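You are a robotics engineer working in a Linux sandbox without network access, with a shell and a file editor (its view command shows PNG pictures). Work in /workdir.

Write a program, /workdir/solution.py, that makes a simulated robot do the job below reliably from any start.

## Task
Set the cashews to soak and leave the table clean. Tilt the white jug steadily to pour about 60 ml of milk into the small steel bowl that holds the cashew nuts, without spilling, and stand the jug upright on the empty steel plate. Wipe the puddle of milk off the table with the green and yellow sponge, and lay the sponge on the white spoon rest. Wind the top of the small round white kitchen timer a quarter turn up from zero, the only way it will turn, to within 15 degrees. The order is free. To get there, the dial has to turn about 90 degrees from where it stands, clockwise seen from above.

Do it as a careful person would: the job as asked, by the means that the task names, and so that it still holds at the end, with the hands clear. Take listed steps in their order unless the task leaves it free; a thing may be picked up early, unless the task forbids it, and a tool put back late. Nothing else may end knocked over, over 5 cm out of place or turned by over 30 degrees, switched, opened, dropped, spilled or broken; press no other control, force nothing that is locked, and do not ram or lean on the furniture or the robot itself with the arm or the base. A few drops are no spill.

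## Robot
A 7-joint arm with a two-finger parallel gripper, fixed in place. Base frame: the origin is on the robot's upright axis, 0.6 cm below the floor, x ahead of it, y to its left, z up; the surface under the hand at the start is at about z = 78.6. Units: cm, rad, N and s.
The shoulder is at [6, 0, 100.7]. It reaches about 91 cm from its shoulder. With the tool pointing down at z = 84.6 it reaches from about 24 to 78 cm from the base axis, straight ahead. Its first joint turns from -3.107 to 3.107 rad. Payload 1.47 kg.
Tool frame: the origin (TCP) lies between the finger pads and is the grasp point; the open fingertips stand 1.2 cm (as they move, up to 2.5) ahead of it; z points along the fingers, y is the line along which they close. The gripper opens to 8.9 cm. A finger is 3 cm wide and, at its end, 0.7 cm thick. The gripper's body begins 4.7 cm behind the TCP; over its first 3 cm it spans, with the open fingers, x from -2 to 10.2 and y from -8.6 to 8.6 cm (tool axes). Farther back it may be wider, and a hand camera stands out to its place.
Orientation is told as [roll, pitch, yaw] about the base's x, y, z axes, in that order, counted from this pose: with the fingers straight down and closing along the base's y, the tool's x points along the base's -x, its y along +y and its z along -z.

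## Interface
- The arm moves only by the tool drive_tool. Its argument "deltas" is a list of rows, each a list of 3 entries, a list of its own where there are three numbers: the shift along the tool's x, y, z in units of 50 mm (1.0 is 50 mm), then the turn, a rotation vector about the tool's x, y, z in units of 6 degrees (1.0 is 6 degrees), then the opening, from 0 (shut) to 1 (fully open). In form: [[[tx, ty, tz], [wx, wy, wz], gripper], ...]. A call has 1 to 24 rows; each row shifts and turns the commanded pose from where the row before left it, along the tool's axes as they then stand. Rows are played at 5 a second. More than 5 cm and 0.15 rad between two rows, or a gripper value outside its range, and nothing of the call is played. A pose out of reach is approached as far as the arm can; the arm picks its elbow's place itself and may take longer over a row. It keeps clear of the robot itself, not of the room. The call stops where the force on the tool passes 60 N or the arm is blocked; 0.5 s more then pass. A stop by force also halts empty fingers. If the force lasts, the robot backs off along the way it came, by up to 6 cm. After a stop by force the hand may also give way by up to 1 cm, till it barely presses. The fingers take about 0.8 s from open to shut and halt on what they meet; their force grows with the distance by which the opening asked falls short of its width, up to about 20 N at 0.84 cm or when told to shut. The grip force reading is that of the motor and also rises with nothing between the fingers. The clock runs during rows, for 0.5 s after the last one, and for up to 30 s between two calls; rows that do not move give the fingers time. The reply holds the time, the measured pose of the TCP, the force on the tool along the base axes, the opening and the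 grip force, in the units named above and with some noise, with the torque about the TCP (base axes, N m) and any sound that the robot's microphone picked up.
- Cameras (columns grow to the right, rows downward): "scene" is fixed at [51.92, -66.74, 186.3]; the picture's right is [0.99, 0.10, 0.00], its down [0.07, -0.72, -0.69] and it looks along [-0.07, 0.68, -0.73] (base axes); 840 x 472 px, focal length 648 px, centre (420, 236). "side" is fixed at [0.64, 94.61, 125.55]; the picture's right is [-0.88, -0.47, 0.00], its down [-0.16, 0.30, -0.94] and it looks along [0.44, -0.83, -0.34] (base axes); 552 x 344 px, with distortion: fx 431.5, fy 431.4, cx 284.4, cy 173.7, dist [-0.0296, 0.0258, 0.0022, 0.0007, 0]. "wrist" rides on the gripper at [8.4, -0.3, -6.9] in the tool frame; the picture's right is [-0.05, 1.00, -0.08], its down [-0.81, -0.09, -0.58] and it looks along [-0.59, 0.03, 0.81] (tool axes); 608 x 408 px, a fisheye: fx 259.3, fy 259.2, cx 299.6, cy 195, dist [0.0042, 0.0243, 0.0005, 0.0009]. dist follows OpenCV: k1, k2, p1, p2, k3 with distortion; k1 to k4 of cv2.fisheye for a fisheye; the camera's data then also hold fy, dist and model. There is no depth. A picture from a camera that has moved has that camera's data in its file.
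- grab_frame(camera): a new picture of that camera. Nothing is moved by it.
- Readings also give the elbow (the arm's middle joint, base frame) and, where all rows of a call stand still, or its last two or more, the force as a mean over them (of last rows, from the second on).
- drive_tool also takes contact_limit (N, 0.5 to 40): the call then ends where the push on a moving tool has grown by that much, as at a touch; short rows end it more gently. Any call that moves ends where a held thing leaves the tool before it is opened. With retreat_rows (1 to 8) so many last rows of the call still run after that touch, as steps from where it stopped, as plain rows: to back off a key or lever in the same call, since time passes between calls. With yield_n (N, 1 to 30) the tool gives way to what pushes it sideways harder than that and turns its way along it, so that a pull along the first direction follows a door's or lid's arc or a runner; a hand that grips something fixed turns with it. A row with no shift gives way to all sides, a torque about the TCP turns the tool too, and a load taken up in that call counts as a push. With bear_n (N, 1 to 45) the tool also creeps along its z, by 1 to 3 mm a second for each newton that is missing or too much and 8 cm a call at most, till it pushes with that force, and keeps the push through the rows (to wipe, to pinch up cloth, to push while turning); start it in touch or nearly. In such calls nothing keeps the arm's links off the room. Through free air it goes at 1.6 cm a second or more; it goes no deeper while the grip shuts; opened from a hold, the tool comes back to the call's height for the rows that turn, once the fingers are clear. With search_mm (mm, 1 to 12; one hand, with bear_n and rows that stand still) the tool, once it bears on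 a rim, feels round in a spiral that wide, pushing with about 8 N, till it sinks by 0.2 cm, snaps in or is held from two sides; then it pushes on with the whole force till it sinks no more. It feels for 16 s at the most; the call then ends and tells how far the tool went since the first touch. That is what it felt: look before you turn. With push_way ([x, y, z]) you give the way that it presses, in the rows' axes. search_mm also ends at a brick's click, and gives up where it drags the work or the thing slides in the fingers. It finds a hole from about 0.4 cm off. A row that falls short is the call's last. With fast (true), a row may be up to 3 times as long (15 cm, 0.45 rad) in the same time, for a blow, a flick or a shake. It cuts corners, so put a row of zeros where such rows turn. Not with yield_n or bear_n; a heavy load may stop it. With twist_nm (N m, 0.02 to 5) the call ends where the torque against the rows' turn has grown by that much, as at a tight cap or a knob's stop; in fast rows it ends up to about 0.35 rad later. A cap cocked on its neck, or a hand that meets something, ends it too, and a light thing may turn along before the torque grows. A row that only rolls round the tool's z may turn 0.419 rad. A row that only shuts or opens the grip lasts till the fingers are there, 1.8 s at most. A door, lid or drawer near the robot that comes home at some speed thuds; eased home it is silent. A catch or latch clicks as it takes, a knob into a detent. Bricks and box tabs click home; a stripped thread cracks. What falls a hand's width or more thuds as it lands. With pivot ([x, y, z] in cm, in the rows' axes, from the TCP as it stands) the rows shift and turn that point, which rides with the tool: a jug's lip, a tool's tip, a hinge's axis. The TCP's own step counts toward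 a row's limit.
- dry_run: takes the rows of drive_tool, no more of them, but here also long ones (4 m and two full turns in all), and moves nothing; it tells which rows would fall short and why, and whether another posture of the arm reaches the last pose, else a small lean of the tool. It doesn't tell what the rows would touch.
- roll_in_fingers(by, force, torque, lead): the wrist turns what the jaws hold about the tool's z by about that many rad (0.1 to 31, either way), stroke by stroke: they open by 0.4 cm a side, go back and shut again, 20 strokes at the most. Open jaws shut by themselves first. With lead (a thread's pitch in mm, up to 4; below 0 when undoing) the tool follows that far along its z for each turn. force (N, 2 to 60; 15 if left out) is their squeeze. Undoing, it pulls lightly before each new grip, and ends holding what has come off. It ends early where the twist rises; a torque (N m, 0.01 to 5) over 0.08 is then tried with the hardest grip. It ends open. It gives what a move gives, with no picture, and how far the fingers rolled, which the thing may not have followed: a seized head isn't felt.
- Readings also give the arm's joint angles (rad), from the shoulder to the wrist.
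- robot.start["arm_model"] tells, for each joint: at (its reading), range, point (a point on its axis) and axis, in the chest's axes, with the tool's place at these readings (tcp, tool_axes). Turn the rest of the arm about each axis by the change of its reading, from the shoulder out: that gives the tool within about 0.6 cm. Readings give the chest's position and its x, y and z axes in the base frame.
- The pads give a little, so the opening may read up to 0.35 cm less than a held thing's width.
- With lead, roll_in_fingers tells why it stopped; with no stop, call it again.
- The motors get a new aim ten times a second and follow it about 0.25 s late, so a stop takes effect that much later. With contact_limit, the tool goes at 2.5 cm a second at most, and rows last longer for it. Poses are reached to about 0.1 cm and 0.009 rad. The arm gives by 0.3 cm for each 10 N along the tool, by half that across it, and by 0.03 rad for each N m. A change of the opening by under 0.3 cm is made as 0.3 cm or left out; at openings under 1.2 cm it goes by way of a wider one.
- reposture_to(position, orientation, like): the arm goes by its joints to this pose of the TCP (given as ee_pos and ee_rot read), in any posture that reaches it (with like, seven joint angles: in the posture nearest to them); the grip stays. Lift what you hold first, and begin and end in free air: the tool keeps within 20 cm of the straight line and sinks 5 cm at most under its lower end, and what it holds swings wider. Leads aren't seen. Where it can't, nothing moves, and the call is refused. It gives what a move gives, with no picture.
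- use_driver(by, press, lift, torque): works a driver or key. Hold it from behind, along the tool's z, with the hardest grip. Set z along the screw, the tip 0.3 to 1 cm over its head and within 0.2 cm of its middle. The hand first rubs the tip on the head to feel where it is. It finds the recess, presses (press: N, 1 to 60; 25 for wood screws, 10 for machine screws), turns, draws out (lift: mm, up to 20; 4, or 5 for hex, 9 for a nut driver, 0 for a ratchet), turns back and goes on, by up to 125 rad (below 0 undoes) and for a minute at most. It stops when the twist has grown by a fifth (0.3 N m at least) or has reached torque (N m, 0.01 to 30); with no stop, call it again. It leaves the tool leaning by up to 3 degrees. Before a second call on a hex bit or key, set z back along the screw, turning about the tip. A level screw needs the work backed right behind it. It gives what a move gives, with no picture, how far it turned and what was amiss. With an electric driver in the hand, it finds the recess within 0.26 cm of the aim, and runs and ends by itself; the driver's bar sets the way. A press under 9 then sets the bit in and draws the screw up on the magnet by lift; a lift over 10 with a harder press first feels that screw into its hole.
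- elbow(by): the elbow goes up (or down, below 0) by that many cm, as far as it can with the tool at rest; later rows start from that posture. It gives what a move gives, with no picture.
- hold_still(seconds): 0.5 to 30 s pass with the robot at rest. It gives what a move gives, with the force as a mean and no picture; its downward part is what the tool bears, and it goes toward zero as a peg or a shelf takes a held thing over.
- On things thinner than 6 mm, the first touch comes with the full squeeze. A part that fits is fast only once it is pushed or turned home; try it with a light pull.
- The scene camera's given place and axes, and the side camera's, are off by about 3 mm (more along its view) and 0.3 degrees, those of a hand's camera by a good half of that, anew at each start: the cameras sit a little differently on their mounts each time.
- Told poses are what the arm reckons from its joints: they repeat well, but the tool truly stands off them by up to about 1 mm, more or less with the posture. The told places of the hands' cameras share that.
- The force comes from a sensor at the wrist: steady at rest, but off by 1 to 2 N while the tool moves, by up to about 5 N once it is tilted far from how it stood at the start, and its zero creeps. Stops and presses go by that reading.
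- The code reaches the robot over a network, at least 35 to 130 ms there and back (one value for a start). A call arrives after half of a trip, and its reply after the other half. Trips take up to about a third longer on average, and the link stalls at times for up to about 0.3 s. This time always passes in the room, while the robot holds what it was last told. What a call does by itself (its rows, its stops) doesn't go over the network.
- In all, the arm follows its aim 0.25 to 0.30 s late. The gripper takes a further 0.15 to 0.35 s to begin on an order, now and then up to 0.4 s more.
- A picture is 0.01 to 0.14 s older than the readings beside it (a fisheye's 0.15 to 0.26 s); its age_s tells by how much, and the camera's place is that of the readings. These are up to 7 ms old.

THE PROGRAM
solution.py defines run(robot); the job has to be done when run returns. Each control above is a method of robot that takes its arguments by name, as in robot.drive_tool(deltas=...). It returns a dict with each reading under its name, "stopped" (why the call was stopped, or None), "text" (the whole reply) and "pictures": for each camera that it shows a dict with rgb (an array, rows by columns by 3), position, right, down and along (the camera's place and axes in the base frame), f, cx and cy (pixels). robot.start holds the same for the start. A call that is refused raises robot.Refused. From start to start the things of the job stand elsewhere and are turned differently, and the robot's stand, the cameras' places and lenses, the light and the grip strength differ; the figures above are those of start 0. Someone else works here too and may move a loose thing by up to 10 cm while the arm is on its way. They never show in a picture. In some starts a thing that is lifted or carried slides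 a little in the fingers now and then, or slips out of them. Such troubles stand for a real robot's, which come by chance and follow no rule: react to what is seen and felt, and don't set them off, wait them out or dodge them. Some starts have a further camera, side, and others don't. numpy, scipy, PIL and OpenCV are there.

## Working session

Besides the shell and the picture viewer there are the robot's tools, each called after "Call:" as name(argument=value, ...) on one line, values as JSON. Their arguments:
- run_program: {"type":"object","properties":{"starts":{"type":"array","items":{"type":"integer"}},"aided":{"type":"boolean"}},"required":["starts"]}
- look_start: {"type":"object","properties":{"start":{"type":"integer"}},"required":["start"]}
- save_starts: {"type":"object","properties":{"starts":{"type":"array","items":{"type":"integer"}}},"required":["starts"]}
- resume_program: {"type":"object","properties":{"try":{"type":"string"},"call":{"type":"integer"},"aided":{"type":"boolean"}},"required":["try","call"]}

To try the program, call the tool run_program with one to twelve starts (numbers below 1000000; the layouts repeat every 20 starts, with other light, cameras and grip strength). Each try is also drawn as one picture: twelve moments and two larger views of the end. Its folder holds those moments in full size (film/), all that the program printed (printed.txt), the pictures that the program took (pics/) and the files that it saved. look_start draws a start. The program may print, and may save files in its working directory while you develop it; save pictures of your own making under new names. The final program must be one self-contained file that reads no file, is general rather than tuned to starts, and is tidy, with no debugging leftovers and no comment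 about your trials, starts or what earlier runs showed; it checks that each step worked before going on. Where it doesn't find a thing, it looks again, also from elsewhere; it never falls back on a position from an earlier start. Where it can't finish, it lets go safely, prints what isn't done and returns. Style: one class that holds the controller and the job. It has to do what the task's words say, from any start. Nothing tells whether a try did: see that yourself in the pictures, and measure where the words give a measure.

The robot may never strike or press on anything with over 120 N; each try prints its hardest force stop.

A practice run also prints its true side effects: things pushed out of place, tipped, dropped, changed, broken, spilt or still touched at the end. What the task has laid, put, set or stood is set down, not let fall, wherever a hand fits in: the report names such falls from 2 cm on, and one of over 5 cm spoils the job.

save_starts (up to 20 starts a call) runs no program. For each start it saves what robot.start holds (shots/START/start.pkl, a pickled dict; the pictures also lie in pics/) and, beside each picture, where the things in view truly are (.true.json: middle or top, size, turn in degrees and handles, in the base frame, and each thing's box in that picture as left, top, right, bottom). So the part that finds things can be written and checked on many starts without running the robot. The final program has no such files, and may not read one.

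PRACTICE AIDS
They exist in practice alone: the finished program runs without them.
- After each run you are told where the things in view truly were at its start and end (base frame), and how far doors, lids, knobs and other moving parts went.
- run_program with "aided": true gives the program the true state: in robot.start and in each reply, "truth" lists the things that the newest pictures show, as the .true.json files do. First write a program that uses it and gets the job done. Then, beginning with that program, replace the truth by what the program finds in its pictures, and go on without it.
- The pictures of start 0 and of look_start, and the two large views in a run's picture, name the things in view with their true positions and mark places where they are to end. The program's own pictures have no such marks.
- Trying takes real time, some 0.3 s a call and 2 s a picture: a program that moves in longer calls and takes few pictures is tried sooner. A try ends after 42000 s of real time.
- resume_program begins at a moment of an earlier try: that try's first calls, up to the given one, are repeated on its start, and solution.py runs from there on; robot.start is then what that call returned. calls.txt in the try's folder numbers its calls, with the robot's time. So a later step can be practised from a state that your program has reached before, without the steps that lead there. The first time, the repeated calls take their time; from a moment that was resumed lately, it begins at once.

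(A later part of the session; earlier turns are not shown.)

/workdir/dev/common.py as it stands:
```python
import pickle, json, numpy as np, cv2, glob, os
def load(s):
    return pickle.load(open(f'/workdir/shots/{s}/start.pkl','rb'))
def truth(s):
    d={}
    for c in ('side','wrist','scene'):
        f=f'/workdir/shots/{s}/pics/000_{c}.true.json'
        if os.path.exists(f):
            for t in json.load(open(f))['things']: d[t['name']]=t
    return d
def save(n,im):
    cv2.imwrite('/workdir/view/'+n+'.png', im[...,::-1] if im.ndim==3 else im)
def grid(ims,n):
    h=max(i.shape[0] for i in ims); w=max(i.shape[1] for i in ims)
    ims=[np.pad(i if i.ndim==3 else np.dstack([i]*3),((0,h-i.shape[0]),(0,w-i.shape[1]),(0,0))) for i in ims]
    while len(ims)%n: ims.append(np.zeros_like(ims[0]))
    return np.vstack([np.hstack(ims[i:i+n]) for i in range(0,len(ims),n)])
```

View /workdir/view/g0.png

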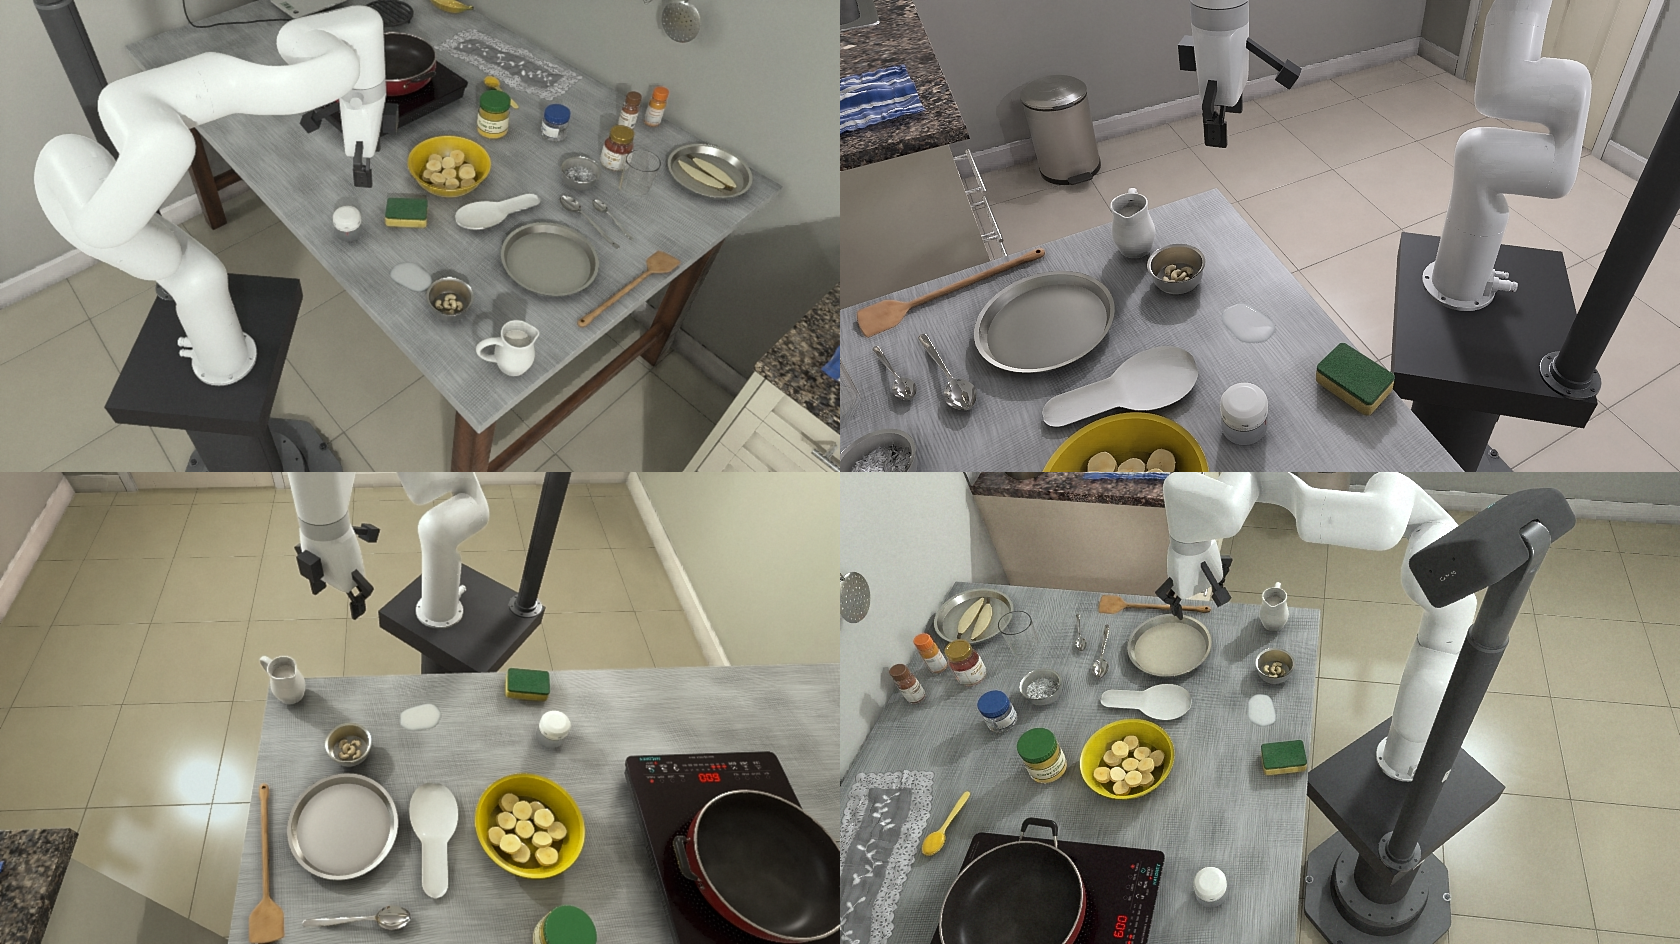

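View /workdir/view/g1.png

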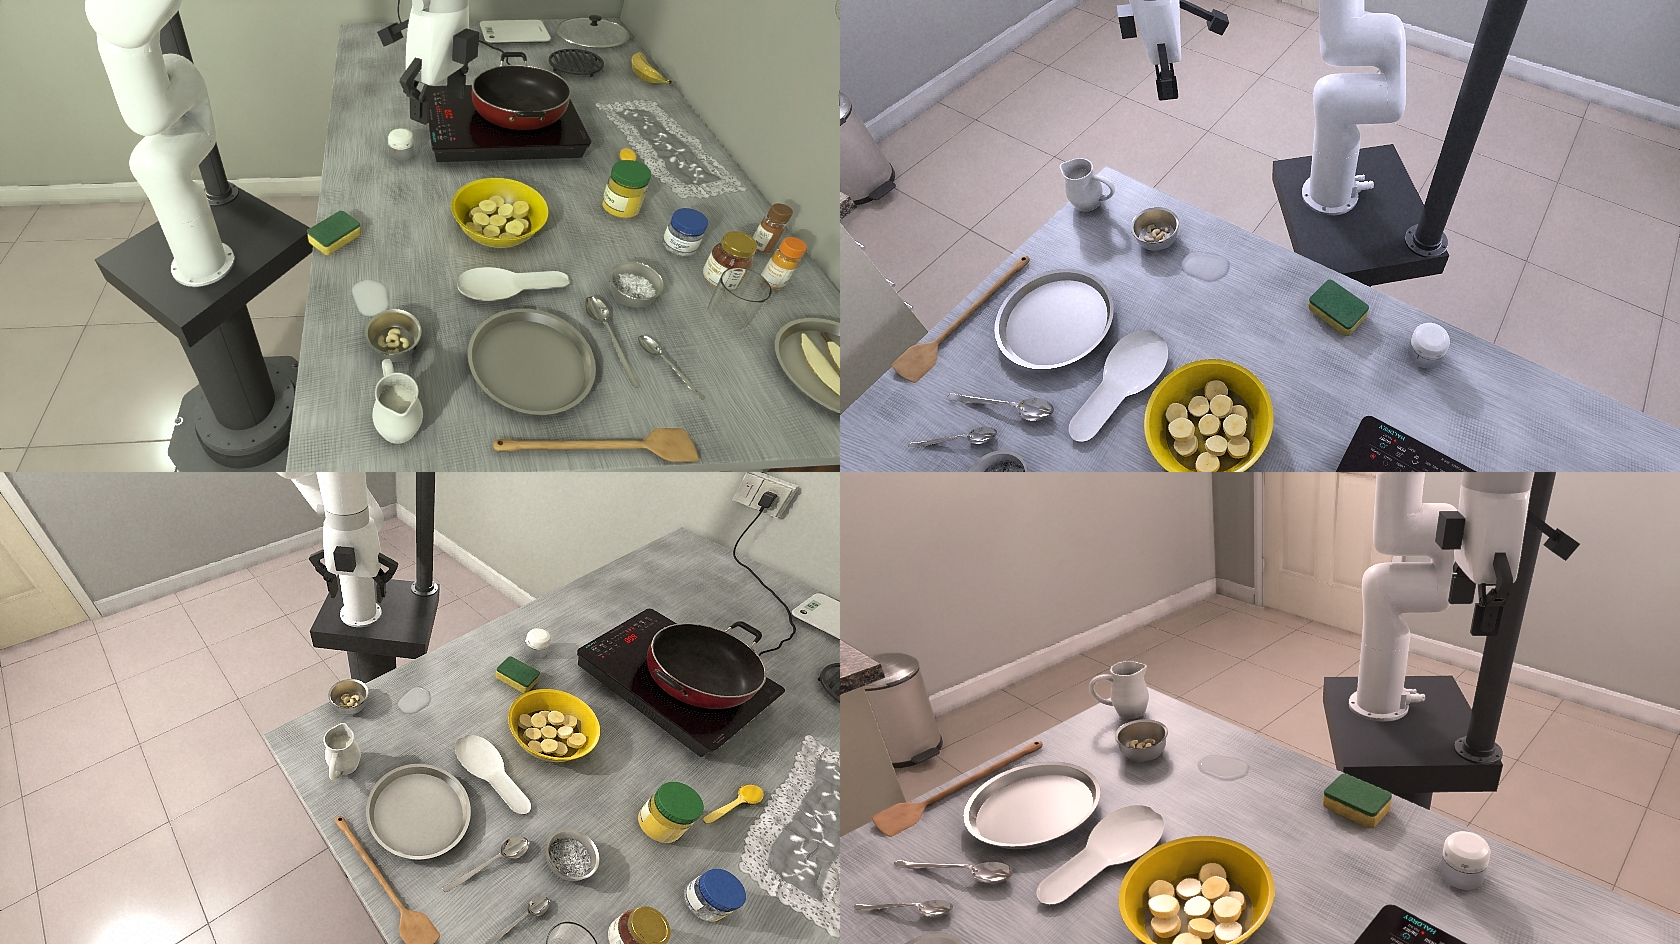

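View /workdir/view/g2.png

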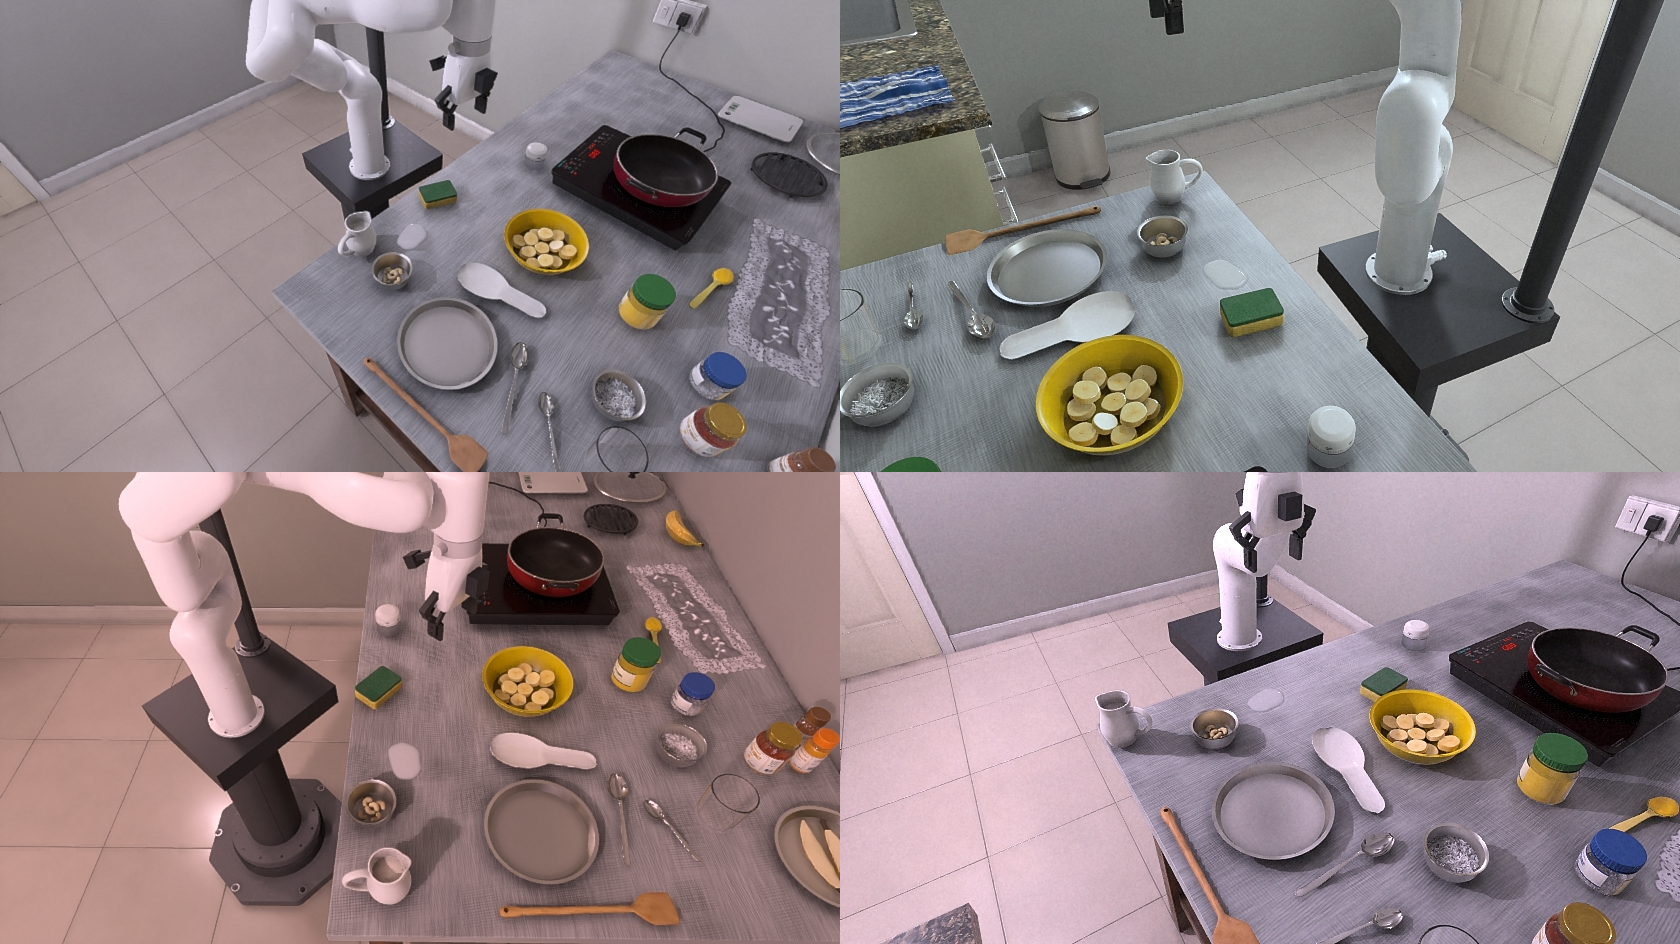

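View /workdir/view/g3.png

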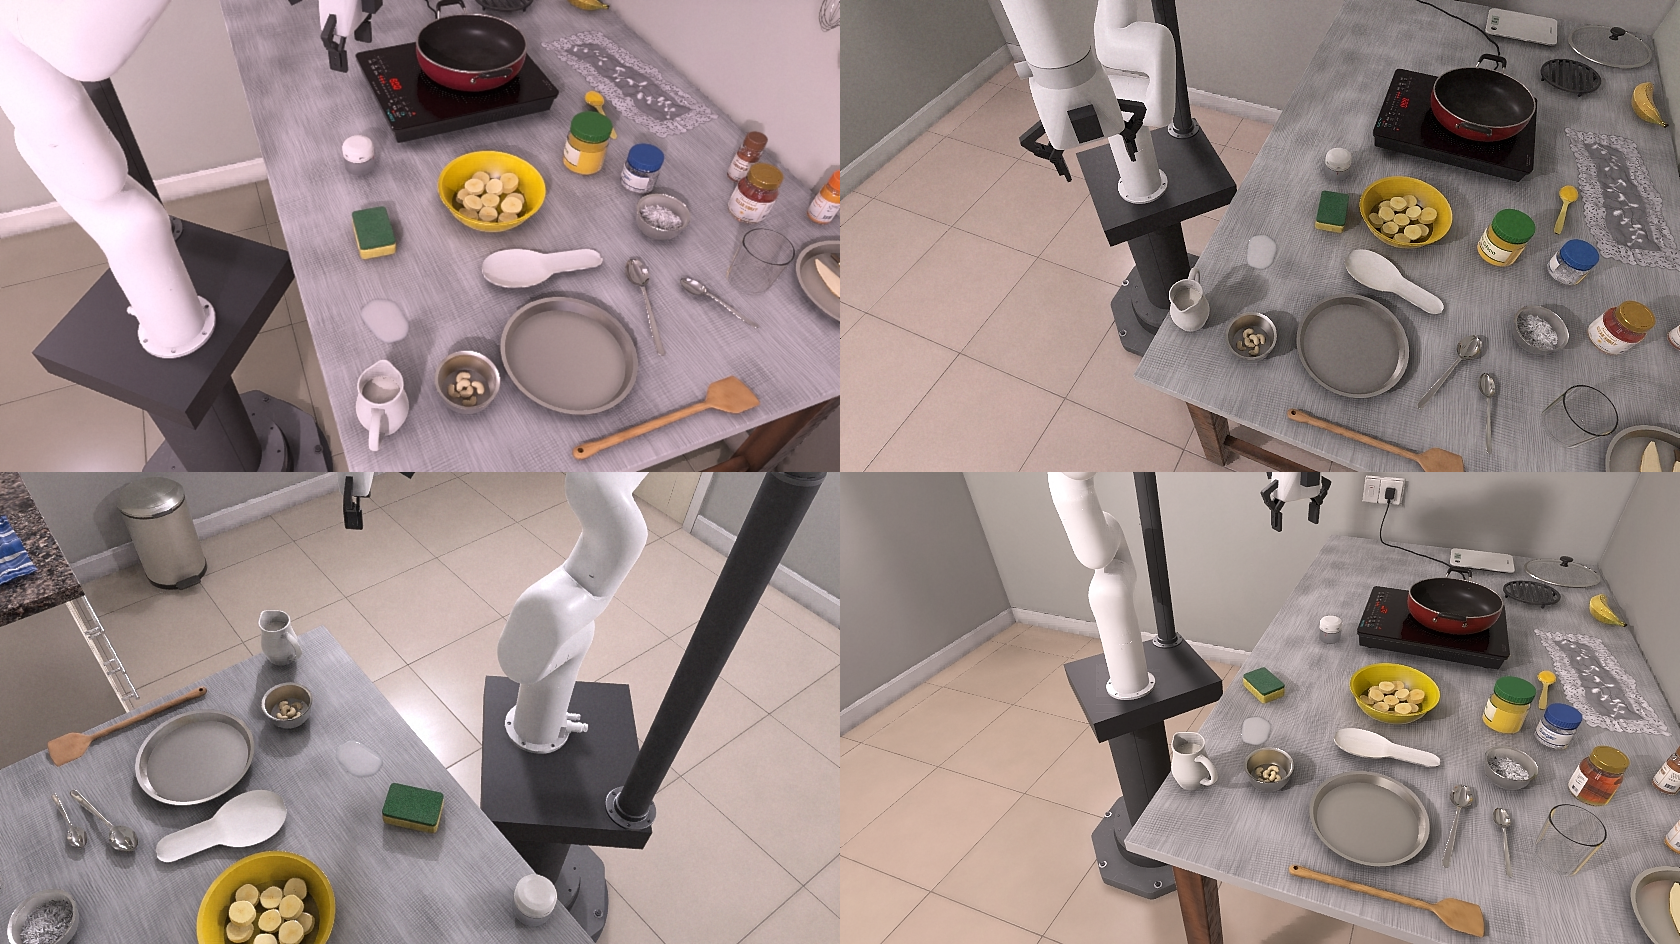

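View /workdir/view/g4.png

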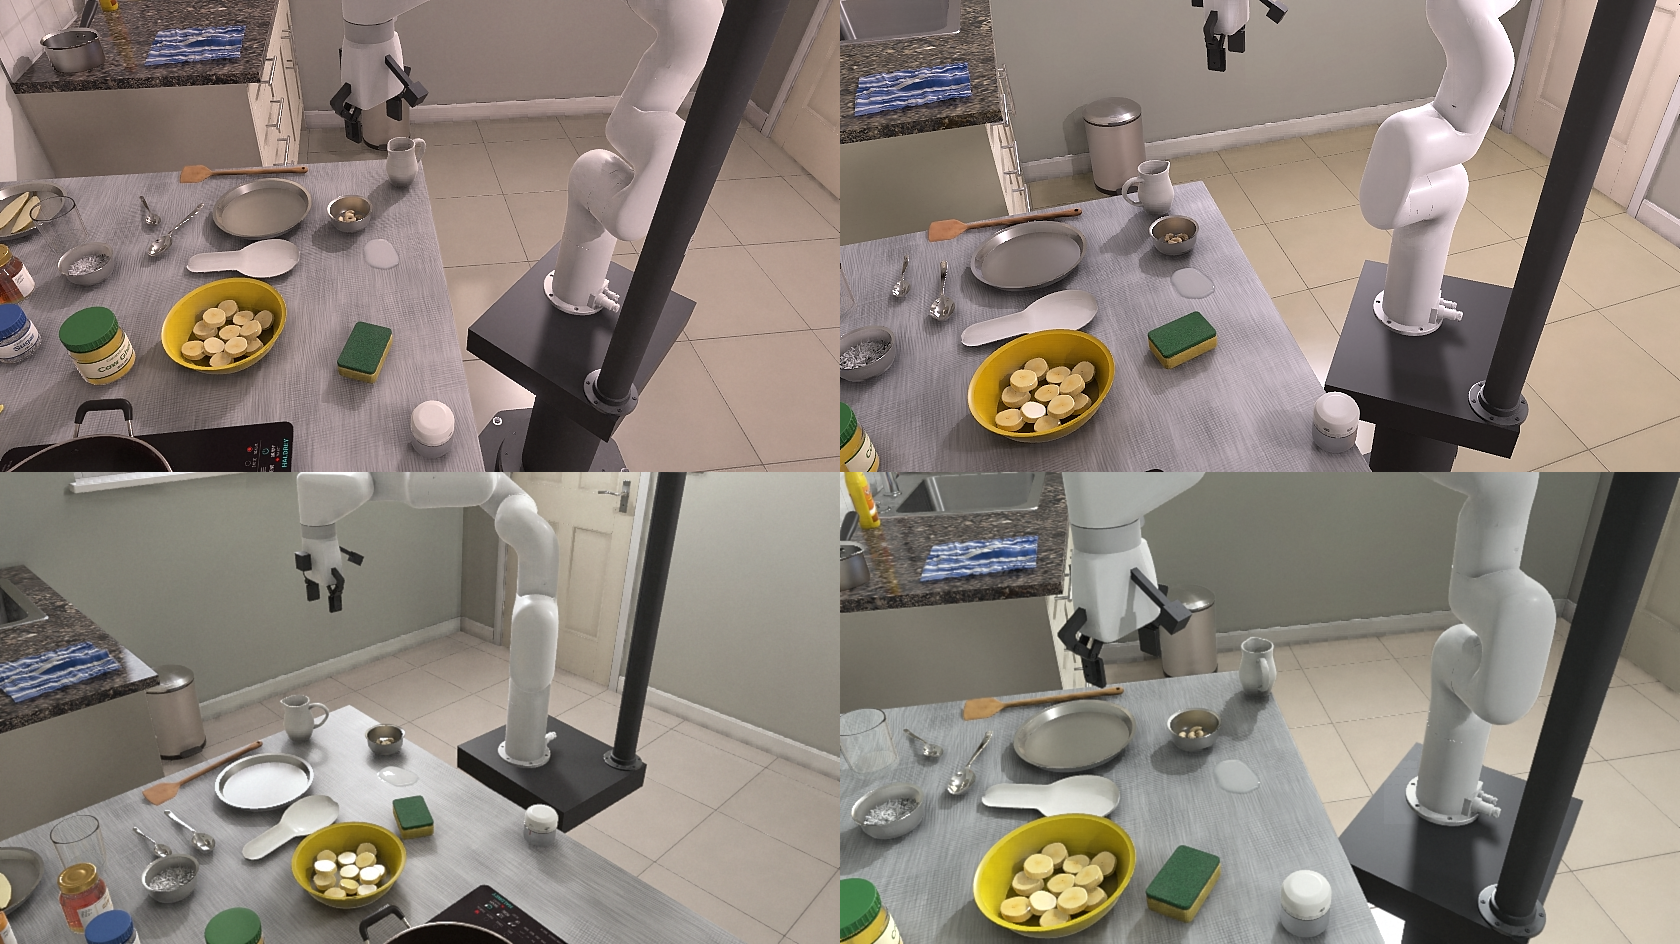

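```bash
cd /workdir && cat > dev/xbase.py <<'E'
import numpy as np, cv2, pickle, time
from scipy.spatial.transform import Rotation as Rot
DOWN=np.diag([-1.,1.,-1.])
def rz(a): return Rot.from_euler('z',a).as_matrix()
def ry(a): return Rot.from_euler('y',a).as_matrix()
def rx(a): return Rot.from_euler('x',a).as_matrix()
def wrap(a): return (a+np.pi)%(2*np.pi)-np.pi
UP=np.array([0,0,1.])
class X:
    def __init__(s,robot):
        s.r=robot; s.T={}; s.take(robot.start); s.g=min(1,robot.start['opening']/8.9); s.log=[]
        w=robot.start['pictures'].get('wrist') or robot.grab_frame(camera='wrist')['pictures']['wrist']
        s.cp=s.R.T@(np.array(w['position'])-s.p); s.cR=s.R.T@np.array([w['right'],w['down'],w['along']]).T
    def take(s,o):
        s.o=o
        if 'ee_pos' in o:
            s.p=np.array(o['ee_pos']); s.R=Rot.from_euler('xyz',o['ee_rot']).as_matrix()@DOWN
        tr=o.get('truth')
        if tr:
            for t in (tr['things'] if isinstance(tr,dict) else tr): s.T[t['name']]=t
        return o
    def rows(s,p0,R0,p,R,g,step=4.,turn=.14):
        rv=Rot.from_matrix(R0.T@R).as_rotvec()
        n=max(1,int(np.ceil(max(np.linalg.norm(p-p0)/step,np.linalg.norm(rv)/turn))))
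        out=[]
        for i in range(n):
            Ri=R0@Rot.from_rotvec(rv*i/n).as_matrix()
            out.append([(Ri.T@(p-p0)/n/5).tolist(),(rv/n/np.radians(6)).tolist(),g])
        return out
    def go(s,p=None,R=None,g=None,step=4.,turn=.14,**k):
        p=s.p if p is None else np.array(p,float); R=s.R if R is None else R
        if g is not None: s.g=g
        rows=s.rows(s.p,s.R,p,R,s.g,step,turn)
        for i in range(0,len(rows),24):
            o=s.take(s.r.drive_tool(deltas=rows[i:i+24],**k))
            if o['stopped']: print('STOP',o['stopped']); break
        e=np.linalg.norm(s.p-p); a=np.linalg.norm(Rot.from_matrix(s.R.T@R).as_rotvec())
        if e>.3 or a>.02: print('off',round(e,2),round(a,3),p.round(1),o['joint angles'])
        return o
    def grip(s,g,n=3):
        s.g=g
        return s.take(s.r.drive_tool(deltas=[[[0,0,0],[0,0,0],g]]*n))
    def pic(s,c='wrist',tag=None):
        o=s.take(s.r.grab_frame(camera=c)); return o['pictures'][c]
    def hold(s,t): return s.take(s.r.hold_still(seconds=t))
    def st(s,tag=''):
        o=s.o; print(tag,'t',o['clock'],'p',o['ee_pos'],'r',o['ee_rot'],'F',o['contact_force'],'M',o['torque'],'op',o['opening'],'gf',o['grip_force'])
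    def campose(s,target,dist,yaw,pitch):
        R=rz(yaw)@ry(pitch)@DOWN
        c=np.array(target)-dist*(R@s.cR[:,2])
        return c-R@s.cp,R
E
cat > dev/e1.py <<'E'
def run(robot):
    s=X(robot)
    print(robot.start.get('truth'))
    print([a for a in dir(robot) if not a.startswith('_')])
    t=time.time()
    for T in (0.5,0.5,0.5,1,1,1,2,2,2,5,5,5,10,10,10,30,30,30):
        s.hold(T); s.st('hold %s'%T)
    print(s.o['text'],time.time()-t)
    j=s.T['milk jug']; c=np.array(j['centre'])
    p,R=s.campose(c,22,0,0.0)
    t=time.time(); s.go(p+[0,0,3],R); print(s.o['text'],list(s.o),list(s.o['pictures']),time.time()-t,p)
    t=time.time(); s.pic(); print(s.o['text'],list(s.o),time.time()-t)
    o=robot.dry_run(deltas=[[[-10,0,0],[0,0,0],1]]); print(o)
    o=robot.dry_run(deltas=[[[0,0,0],[0,0,20],1],[[0,0,0],[0,0,-20],1],[[0,0,0],[0,0,-20],1]]); print(o)
    o=robot.dry_run(deltas=[[[0,0,-1],[0,0,0],1]]); print(o)
    p,R=s.campose(c,28,0,0.6); s.go(p,R); s.pic()
    c=np.array(s.T['cashew bowl']['centre'])
    p,R=s.campose(c,28,0,0.6); s.go(p,R); s.pic()
    c=np.array([40,20,78.6])
    p,R=s.campose(c,40,0.4,0.6); s.go(p,R); s.pic()
    p,R=s.campose(c,20,0.4,0.4); s.go(p,R); s.pic()
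    c=np.array(s.T['dial']['centre'])
    s.go(c+[0,0,12],rz(.9)@DOWN); s.pic()
    s.go(c+[0,0,4],rz(.9)@DOWN); s.pic()
    s.go(c+[0,0,4],rz(-.7)@DOWN); s.pic(); s.st(); print(s.o['joint angles'])
    s.go(c+[0,0,4],rz(.9)@DOWN)
    s.go(c+[0,0,4],rz(2.4)@DOWN); s.pic(); s.st(); print(s.o['joint angles'])
E
cat dev/xbase.py dev/e1.py > solution.py
```

```text
(no output)
```

Call:
run_program(starts=[0], aided=true)

```text
start 0: the program crashed; ended at 173 s after 37 calls; force stops 0; side effects: none; picture: runs/002_start0/film.png
truly, at the start (base frame, cm): milk jug middle [61.3, 1.1, 83.6], turned -166.0 degrees; cashew bowl middle [50.1, 13.7, 80.6], turned -180.0 degrees; steel serving plate middle [70.8, 27.8, 79.8], turned -42.0 degrees; sponge middle [38.4, 38.8, 80.2]; spoon rest middle [59.7, 42.2, 80.0], turned -149.0 degrees; dial middle [25.7, 32.6, 83.4], turned to 0.0 degrees (shut 0.0, open 355.0); kitchen timer middle [25.7, 32.6, 80.3], turned 8.0 degrees; cashew middle [47.9, 13.6, 79.4], turned -162.0 degrees; cashew middle [50.0, 15.8, 79.4], turned 112.0 degrees; cashew middle [49.6, 13.7, 79.4], turned -153.0 degrees; cashew middle [50.9, 14.1, 79.5], turned 24.0 degrees; cashew middle [50.1, 11.7, 79.4], turned -68.0 degrees; cashew middle [52.2, 13.8, 79.4], turned 21.0 degrees; plantain slice middle [45.0, 48.1, 79.9]
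truly, at the end (base frame, cm): milk jug middle [61.3, 1.1, 83.6], turned -166.0 degrees; cashew bowl middle [50.1, 13.7, 80.6], turned -180.0 degrees; steel serving plate middle [70.8, 27.8, 79.8], turned -42.0 degrees; sponge middle [38.4, 38.8, 80.2]; spoon rest middle [59.7, 42.2, 80.0], turned -149.0 degrees; dial middle [25.7, 32.6, 83.4], turned to 0.0 degrees (shut 0.0, open 355.0); kitchen timer middle [25.7, 32.6, 80.3], turned 8.0 degrees; plantain slice middle [45.0, 48.1, 79.9]; plantain slice middle [44.7, 51.1, 80.3]; plantain slice middle [42.5, 53.1, 79.5]; plantain slice middle [43.4, 55.1, 80.7]; plantain slice middle [48.4, 49.9, 79.5]; cashew middle [47.9, 13.6, 79.4], turned -162.0 degrees; cashew middle [50.0, 15.8, 79.4], turned 112.0 degrees; yellow bowl middle [47.1, 53.7, 81.2], turned -45.0 degrees; plantain slice middle [47.2, 53.5, 79.6]
truly, parts that move: dial turns from 0 (shut) to 355 (open) degrees: 0 at the start, 0 to 0 on the way, 0 at the end
tilt': 0, 'foot_top_z': [78.6, 88.6], 'handles': [[56.1, -0.2, 84.9]]}, {'name': 'cashew bowl', 'centre': [50.1, 13.7, 80.6], 'size': [9.6, 9.4, 4.1], 'yaw': -180.0, 'tilt': 0, 'foot_top_z': [78.6, 82.6]}, {'name': 'steel serving plate', 'centre': [70.8, 27.8, 79.8], 'size': [21.0, 20.7, 2.4], 'yaw': -42.0, 'tilt': 0, 'foot_top_z': [78.6, 81.0]}, {'name': 'sponge', 'centre': [38.4, 38.8, 80.2], 'corners': [[42.8, 41.9, 78.9], [33.8, 41.6, 78.9], [34.0, 35.6, 80.3], [43.0, 35.9, 81.5]], 'top_z': 81.8}, {'name': 'spoon rest', 'centre': [59.7, 42.2, 80.0], 'size': [21.8, 9.5, 2.8], 'yaw': -149.0, 'tilt': 0, 'foot_top_z': [78.6, 81.4]}, {'name': 'dial', 'centre': [25.7, 32.6, 83.4], 'moves': 'turns', 'axis': [0.0, 0.0, -1.0], 'pivot': [25.7, 32.6, 82.5], 'now': 0.0, 'shut_open': [0.0, 355.0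]}, {'name': 'cashew', 'centre': [50.1, 11.7, 79.4], 'size': [1.4, 2.4, 0.8], 'yaw': -68.0, 'tilt': 2, 'foot_top_z': [78.9, 79.8]}, {'name': 'cashew', 'centre': [52.2, 13.8, 79.4], 'size': [1.4, 2.4, 0.8], 'yaw': 21.0, 'tilt': 2, 'foot_top_z': [78.9, 79.8]}, {'name': 'cashew', 'centre': [50.9, 14.1, 79.5], 'size': [1.4, 2.4, 0.8], 'yaw': 24.0, 'tilt': 42, 'foot_top_z': [78.7, 80.3]}, {'name': 'cashew', 'centre': [49.6, 13.7, 79.4], 'size': [1.4, 2.4, 0.8], 'yaw': -153.0, 'tilt': 2, 'foot_top_z': [78.9, 79.8]}, {'name': 'cashew', 'centre': [47.9, 13.6, 79.4], 'size': [1.4, 2.4, 0.8], 'yaw': -162.0, 'tilt': 2, 'foot_top_z': [78.9, 79.8]}, {'name': 'cashew', 'centre': [50.0, 15.8, 79.4], 'size': [1.4, 2.4, 0.8], 'yaw': 112.0, 'tilt': 2, 'foot_top_z': [78.9, 79.8]}, {'name': 'wooden spatula', 'centre': [87.0, 22.0, 79.1], 'size': [29.7, 5.7, 1.1], 'yaw': 44.0, 'tilt': 0, 'foot_top_z': [78.6, 79.7], 'handles': [[82.6, 17.7, 79.1]]}], 'pictures': {}}
off 1.95 0.16 [ 63.6   0.4 101. ] [2.869, -1.061, -1.997, 0.529, -0.838, 2.239, -2.864]
Traceback (most recent call last):
  File "solution.py", line 76, in run
    s.go(c+[0,0,4],rz(-.7)@DOWN); s.pic(); s.st(); print(s.o['joint angles'])
                                           ~~~~^^
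  File "solution.py", line 47, in st
    o=s.o; print(tag,'t',o['clock'],'p',o['ee_pos'],'r',o['ee_rot'],'F',o['contact_force'],'M',o['torque'],'op',o['opening'],'gf',o['grip_force'])
                         ~^^^^^^^^^
KeyError: 'clock'
```

```bash
cd /workdir/runs/002_start0 && ls . pics film && cut -c1-420 printed.txt | tail -n +2; cut -c1-150 calls.txt | tail -20
```

```text
.:
calls.txt
film
film.png
pics
printed.txt
solution.py

film:
00_0s.png
01_6s.png
02_13s.png
03_27s.png
04_33s.png
05_43s.png
06_54s.png
07_65s.png
08_95s.png
09_156s.png
10_165s.png
11_173s.png

pics:
000_scene.json
000_scene.png
000_side.json
000_side.png
000_wrist.json
000_wrist.png
031_wrist.json
031_wrist.png
036_wrist.json
036_wrist.png
038_wrist.json
038_wrist.png
040_wrist.json
040_wrist.png
043_wrist.json
043_wrist.png
045_wrist.json
045_wrist.png
047_wrist.json
047_wrist.png
049_wrist.json
049_wrist.png
['Refused', 'start']
hold 0.5 t 1.1 p [33.95, 19.45, 111.37] r [0.0, 0.0, 0.007] F [-0.1, 0.0, 0.1] M [-0.01, -0.01, 0.0] op 8.88 gf 0.0
hold 0.5 t 2.2 p [33.95, 19.45, 111.37] r [0.0, 0.0, 0.007] F [-0.1, 0.0, 0.0] M [-0.01, -0.02, 0.0] op 8.88 gf 0.0
hold 0.5 t 3.3 p [33.95, 19.45, 111.37] r [0.0, 0.0, 0.007] F [0.0, 0.0, 0.1] M [0.0, -0.01, 0.0] op 8.88 gf 0.0
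hold 1 t 4.9 p [33.95, 19.46, 111.37] r [0.0, 0.0, 0.007] F [0.0, 0.1, 0.1] M [-0.02, -0.01, 0.0] op 8.88 gf 0.1
hold 1 t 6.5 p [33.95, 19.45, 111.37] r [0.0, 0.0, 0.007] F [0.0, 0.1, -0.1] M [-0.01, -0.01, 0.0] op 8.88 gf 0.1
hold 1 t 8.1 p [33.95, 19.45, 111.37] r [0.0, 0.0, 0.007] F [0.0, 0.1, -0.1] M [-0.02, 0.0, 0.0] op 8.88 gf 0.1
hold 2 t 10.7 p [33.95, 19.45, 111.37] r [0.0, 0.0, 0.007] F [0.1, -0.1, 0.1] M [0.01, 0.01, 0.0] op 8.88 gf 0.0
hold 2 t 13.3 p [33.95, 19.45, 111.37] r [0.0, 0.0, 0.007] F [0.1, -0.2, 0.0] M [0.02, 0.01, 0.0] op 8.88 gf 0.0
hold 2 t 15.9 p [33.95, 19.46, 111.37] r [0.0, 0.0, 0.007] F [0.0, -0.1, 0.2] M [0.0, -0.01, 0.0] op 8.88 gf 0.0
hold 5 t 21.5 p [33.95, 19.45, 111.37] r [0.0, 0.0, 0.007] F [-0.1, 0.0, 0.1] M [0.0, -0.01, 0.0] op 8.88 gf 0.0
hold 5 t 27.1 p [33.95, 19.45, 111.37] r [0.0, 0.0, 0.007] F [0.2, 0.0, 0.0] M [0.0, 0.03, 0.0] op 8.88 gf 0.0
hold 5 t 32.7 p [33.95, 19.45, 111.37] r [0.0, 0.0, 0.007] F [0.1, 0.0, 0.1] M [0.01, 0.01, 0.0] op 8.88 gf 0.1
hold 10 t 43.3 p [33.95, 19.45, 111.37] r [0.0, 0.0, 0.007] F [0.1, 0.0, 0.1] M [0.01, 0.02, 0.0] op 8.88 gf 0.0
hold 10 t 53.9 p [33.95, 19.45, 111.37] r [0.0, 0.0, 0.007] F [0.3, 0.0, 0.1] M [0.0, 0.04, 0.0] op 8.88 gf 0.1
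hold 10 t 64.5 p [33.95, 19.45, 111.37] r [0.0, 0.0, 0.007] F [0.1, 0.0, 0.0] M [0.01, 0.01, 0.0] op 8.88 gf 0.1
hold 30 t 95.1 p [33.95, 19.45, 111.37] r [0.0, 0.0, 0.007] F [0.0, -0.1, 0.2] M [0.01, 0.0, 0.0] op 8.88 gf 0.0
hold 30 t 125.7 p [33.95, 19.45, 111.37] r [0.0, 0.0, 0.007] F [0.1, 0.2, 0.0] M [-0.03, 0.02, -0.01] op 8.88 gf 0.0
hold 30 t 156.3 p [33.95, 19.45, 111.37] r [0.0, 0.0, 0.007] F [0.0, 0.0, 0.1] M [-0.02, -0.01, 0.0] op 8.88 gf 0.1
clock: 156.3
ee_pos: [33.95, 19.45, 111.37]
ee_rot: [0.0, 0.0, 0.007]
contact_force: [0.0, 0.0, 0.1]
mean force: [0.01, 0.1, 0.03]
torque: [-0.02, -0.01, 0.0]
opening: 8.88
grip_force: 0.1
joint angles: [0.962, -0.469, -0.26, 2.051, -0.115, 1.548, -2.417]
elbow: [2.11, -7.91, 129.11]
chest position: [0.01, -0.0, 100.7]
chest axes: [[1.0, 0.0, 0.0], [0.0, 1.0, 0.0], [0.0, 0.0, 1.0]] 116.7780864238739
clock: 159.6
ee_pos: [56.89, 0.75, 97.36]
ee_rot: [0.003, 0.002, 0.001]
contact_force: [-0.2, 0.2, 0.1]
torque: [-0.01, -0.03, -0.01]
opening: 8.88
grip_force: 0.0
joint angles: [1.944, -0.841, -1.501, 1.806, -0.841, 1.464, -2.55]
elbow: [18.7, -18.2, 120.49]
joints allow a turn about the tool's z of: [6.109, -0.698]
chest position: [0.01, 0.01, 100.7]
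chest axes: [[1.0, 0.0, 0.0], [0.0, 1.0, -0.0001], [0.0, 0.0001, 1.0]] ['stopped', 'text', 'clock', 'ee_pos', 'ee_rot', 'contact_force', 'torque', 'opening', 'grip_force', 'joint angles', 'elbow', "joints allow a turn about the tool's z of", 'chest position', 'chest axes', 'truth', 'pictures'] [] 2.859478712081909 [56.89829599  0.64340049 94.4092    ]
taken ['stopped', 'text', 'taken', 'truth', 'pictures'] 0.6595790386199951
{'stopped': None, 'text': 'would fall short: row 1 (row 1: the arm is stretched; short by 32.2 cm and 0.0 rad; no clear posture reaches the last pose from here)', 'would fall short': 'row 1 (row 1: the arm is stretched; short by 32.2 cm and 0.0 rad; no clear posture reaches the last pose from here)', 'truth': [{'name': 'milk jug', 'centre': [61.3, 1.1, 83.6], 'size': [11.5, 7.5, 10.0], 'yaw': -166.0, 'tilt': 0, 'foot
{'stopped': None, 'text': 'would fall short: row 3 (row 3: joint 7 at its end (1 is at the shoulder); short by 0.0 cm and 1.344 rad; another posture of the arm reaches the last pose)', 'would fall short': 'row 3 (row 3: joint 7 at its end (1 is at the shoulder); short by 0.0 cm and 1.344 rad; another posture of the arm reaches the last pose)', 'truth': [{'name': 'milk jug', 'centre': [61.3, 1.1, 83.6], 'size': [11.5,
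{'stopped': None, 'text': 'every row is in reach', 'every row is in reach': '', 'truth': [{'name': 'milk jug', 'centre': [61.3, 1.1, 83.6], 'size': [11.5, 7.5, 10.0], 'yaw': -166.0, 'tilt': 0, 'foot_top_z': [78.6, 88.6], 'handles': [[56.1, -0.2, 84.9]]}, {'name': 'cashew bowl', 'centre': [50.1, 13.7, 80.6], 'size': [9.6, 9.4, 4.1], 'yaw': -180.0, 'tilt': 0, 'foot_top_z': [78.6, 82.6]}, {'name': 'steel serving plate',
off 1.95 0.16 [ 63.6   0.4 101. ] [2.869, -1.061, -1.997, 0.529, -0.838, 2.239, -2.864]
Traceback (most recent call last):
  File "solution.py", line 76, in run
    s.go(c+[0,0,4],rz(-.7)@DOWN); s.pic(); s.st(); print(s.o['joint angles'])
                                           ~~~~^^
  File "solution.py", line 47, in st
    o=s.o; print(tag,'t',o['clock'],'p',o['ee_pos'],'r',o['ee_rot'],'F',o['contact_force'],'M',o['torque'],'op',o['opening'],'gf',o['grip_force'])
                         ~^^^^^^^^^
KeyError: 'clock'
18 156.3 s hold_still
19 159.6 s drive_tool
20 159.7 s grab_frame
21 159.8 s dry_run
22 159.9 s dry_run
23 160.0 s dry_run
24 161.5 s drive_tool
25 161.6 s grab_frame
26 163.0 s drive_tool
27 163.1 s grab_frame
28 164.5 s drive_tool
29 164.6 s grab_frame
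30 166.3 s drive_tool
31 166.4 s grab_frame
32 168.4 s drive_tool
33 168.5 s grab_frame
34 169.7 s drive_tool
35 169.8 s grab_frame
36 172.9 s drive_tool
37 173.0 s grab_frame
```

```bash
cd /workdir/dev && cat >> common.py <<'E'
def rd(f): return cv2.imread(f)[...,::-1].copy()
def pic(f):
    d=json.load(open(f.replace('.png','.json')))
    for k in ('position','right','down','along','dist'):
        if k in d: d[k]=np.array(d[k],float)
    d['rgb']=rd(f); return d
def pics(run,cam='wrist'):
    return sorted(glob.glob(f'/workdir/runs/{run}*/pics/*_{cam}.png'),key=lambda f:int(os.path.basename(f).split('_')[0]))
def big(im,k): return cv2.resize(im,None,fx=k,fy=k,interpolation=cv2.INTER_CUBIC if k>1 else cv2.INTER_AREA)
E
python3 -c "
from common import *
save('a',grid([rd(f) for f in pics('002')],3))"
```

```text
(no output)
```

View /workdir/view/a.png

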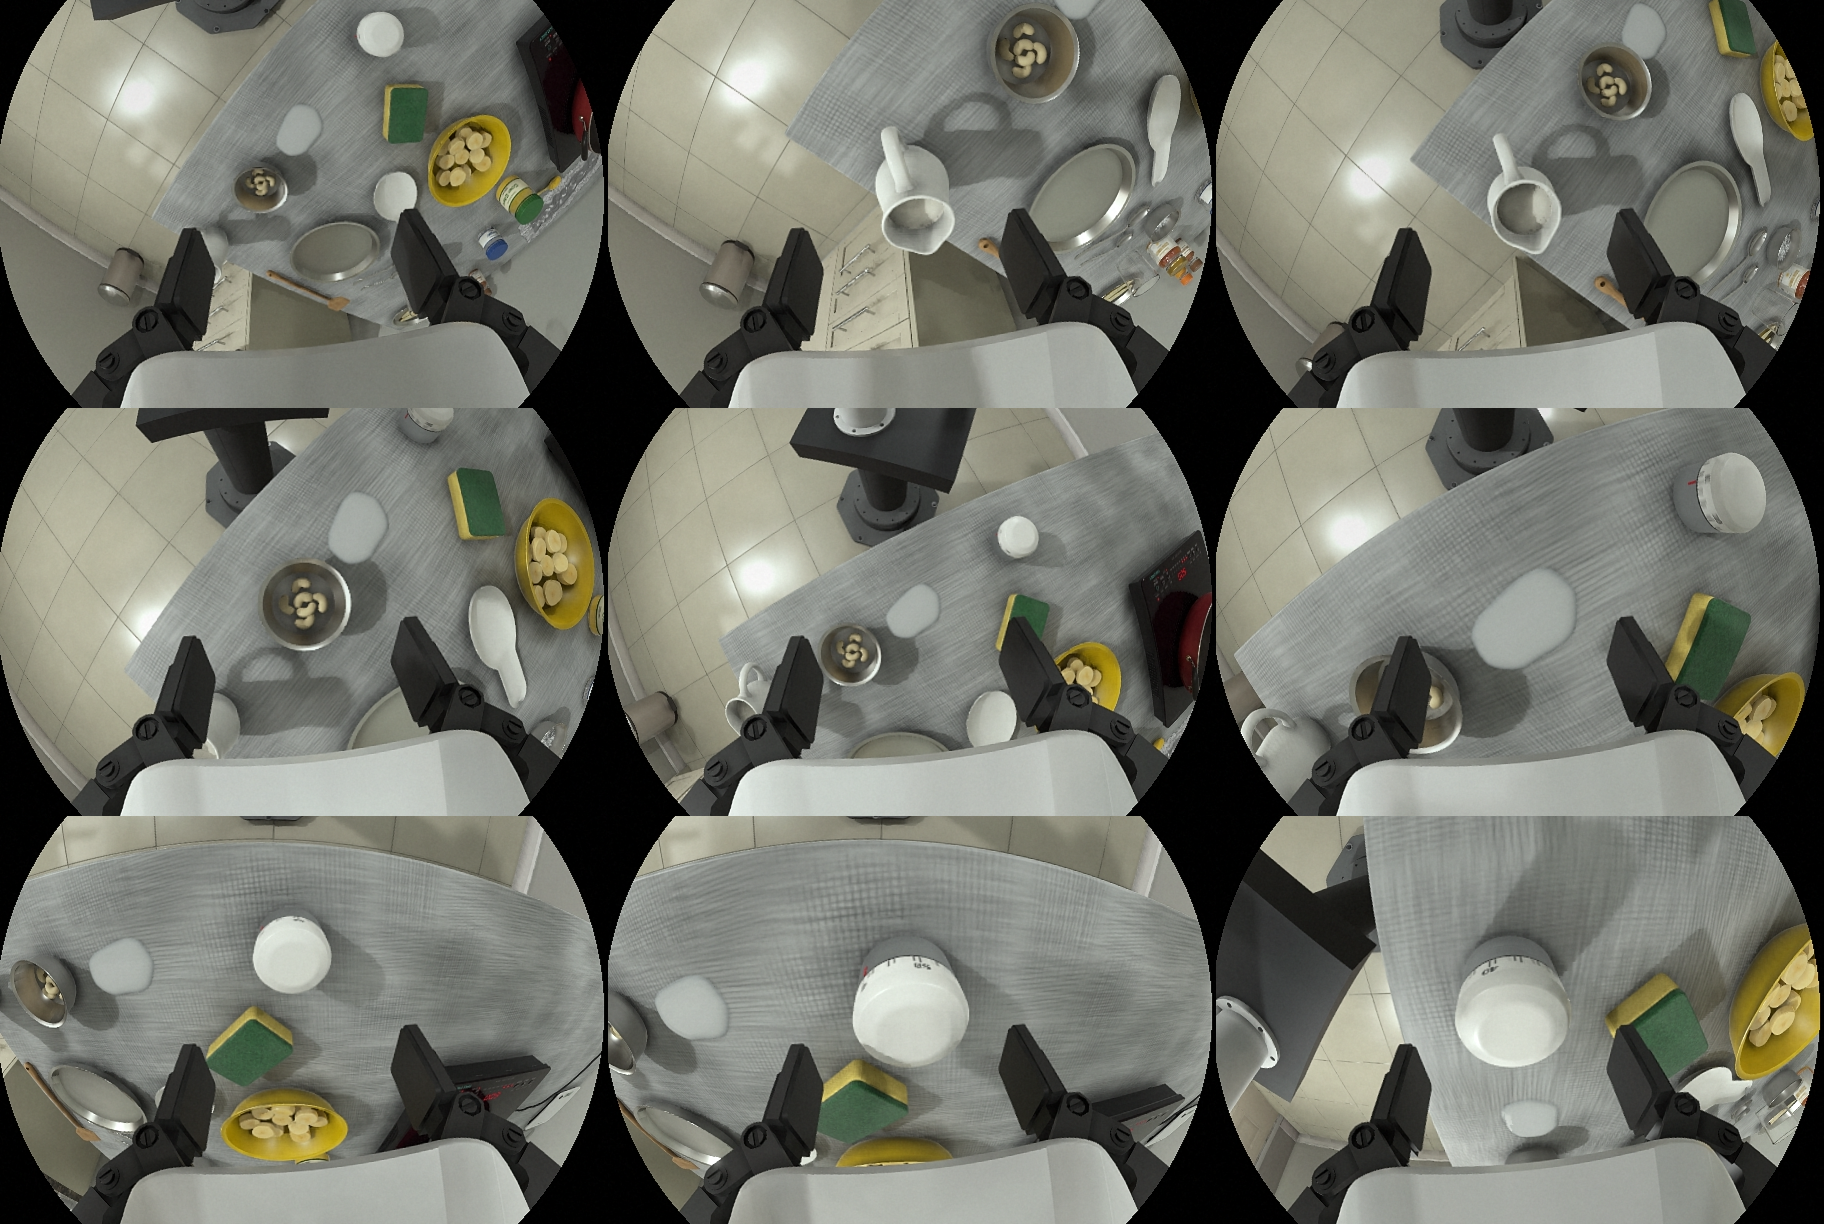

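```bash
cd /workdir && sed -i "s/^        s.o=o$/        if 'ee_pos' in o: s.o=o/" dev/xbase.py && sed -i "s/'F',o\['contact_force'\]/'F',o.get('mean force',o['contact_force'])/" dev/xbase.py && cat > dev/e2.py <<'E'
def run(robot):
    s=X(robot)
    j=s.T['milk jug']; c=np.array(j['centre']); z0=j['foot_top_z'][0]
    a=np.radians(j['yaw'])-np.pi/2
    p,R=s.campose(c+[0,0,.5],17,a,-0.75)
    s.go([50,-10,108],rz(.7)@DOWN); s.go(p+[0,0,15],R); s.go(p,R); s.pic(); print(s.o['joint angles'])
    s.go(p+[0,0,20],R); s.go([50,-10,108],DOWN)
    # timer
    c=np.array(s.T['dial']['centre'])
    R=rz(1.7)@DOWN
    s.go(c+[0,0,12],R); s.go(c+[0,0,4],R); s.pic()
    s.go([c[0],c[1],z0+5.7],R,step=1); s.st('at dial'); s.pic()
    s.grip(.75); s.st('75');s.grip(0.55,5); s.st('grip'); s.pic(); s.pic('side')
    for i in range(6):
        s.go(None,rz(1.7-(i+1)*np.pi/12)@DOWN,turn=.07); s.st(s.T['dial']['now']); 
    s.pic(); print(s.T['dial'],s.T['kitchen timer'])
    s.grip(1,5); s.go(c+[0,0,4],R if 0 else None); s.go(c+[0,0,4],R); s.pic(); print(s.T['dial'])
    s.go(c+[0,0,12],R)
    # sponge
    t=s.T['sponge']; c=np.array(t['centre']); k=np.array(t['corners'])[:,:2]
    e=k[1]-k[0] if np.linalg.norm(k[1]-k[0])>np.linalg.norm(k[2]-k[1]) else k[2]-k[1]
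    a=np.arctan(e[1]/e[0]); R=rz(a)@DOWN
    s.go(c+[0,0,10],R); s.pic(); s.go([c[0],c[1],z0+3.2],R,step=2)
    for g in (.75,.68,.64,.6,.56): s.grip(g); s.st(g)
    s.pic(); s.go(c+[0,0,10],R); s.hold(1); s.st('up'); s.pic(); s.pic('side'); print(s.T['sponge'])
    R=rz(.6)@DOWN
    s.go([39.5,21.5,z0+12],R); s.pic();  s.go([39.5,21.5,z0+4.5],R)
    s.go([39.5,21.5,z0+2],R,step=.15,contact_limit=3); s.st('touch'); s.pic(); s.hold(.5); s.st()
    z=s.p[2]
    s.go([39.5,21.5,z0+12],R); s.pic()
    s.go([39.5,21.5,z],R,step=1.5); s.st()
    s.go([36.5,25.,z],R,step=.7); s.st(); s.pic(); print(s.T['sponge'])
    s.go(s.p+[0,0,9]); s.go([39.5,21.5,z0+12],R); s.pic(); s.pic('scene')
    t=s.T['spoon rest']; c=np.array(t['centre']); a=np.radians(t['yaw']); d=np.array([np.cos(a),np.sin(a),0])
    R=rz(a+np.pi)@DOWN; q=c+d*4.3
    s.go(q+[0,0,12],R); s.pic(); s.go(q+[0,0,5],R); s.go(q+[0,0,1],R,step=.15,contact_limit=2.5); s.st('rest'); s.pic()
    s.grip(.85,4); s.go(q+[0,0,12],R); s.pic(); s.pic('side'); print(s.T['sponge'])
E
cat dev/xbase.py dev/e2.py > solution.py
```

```text
(no output)
```

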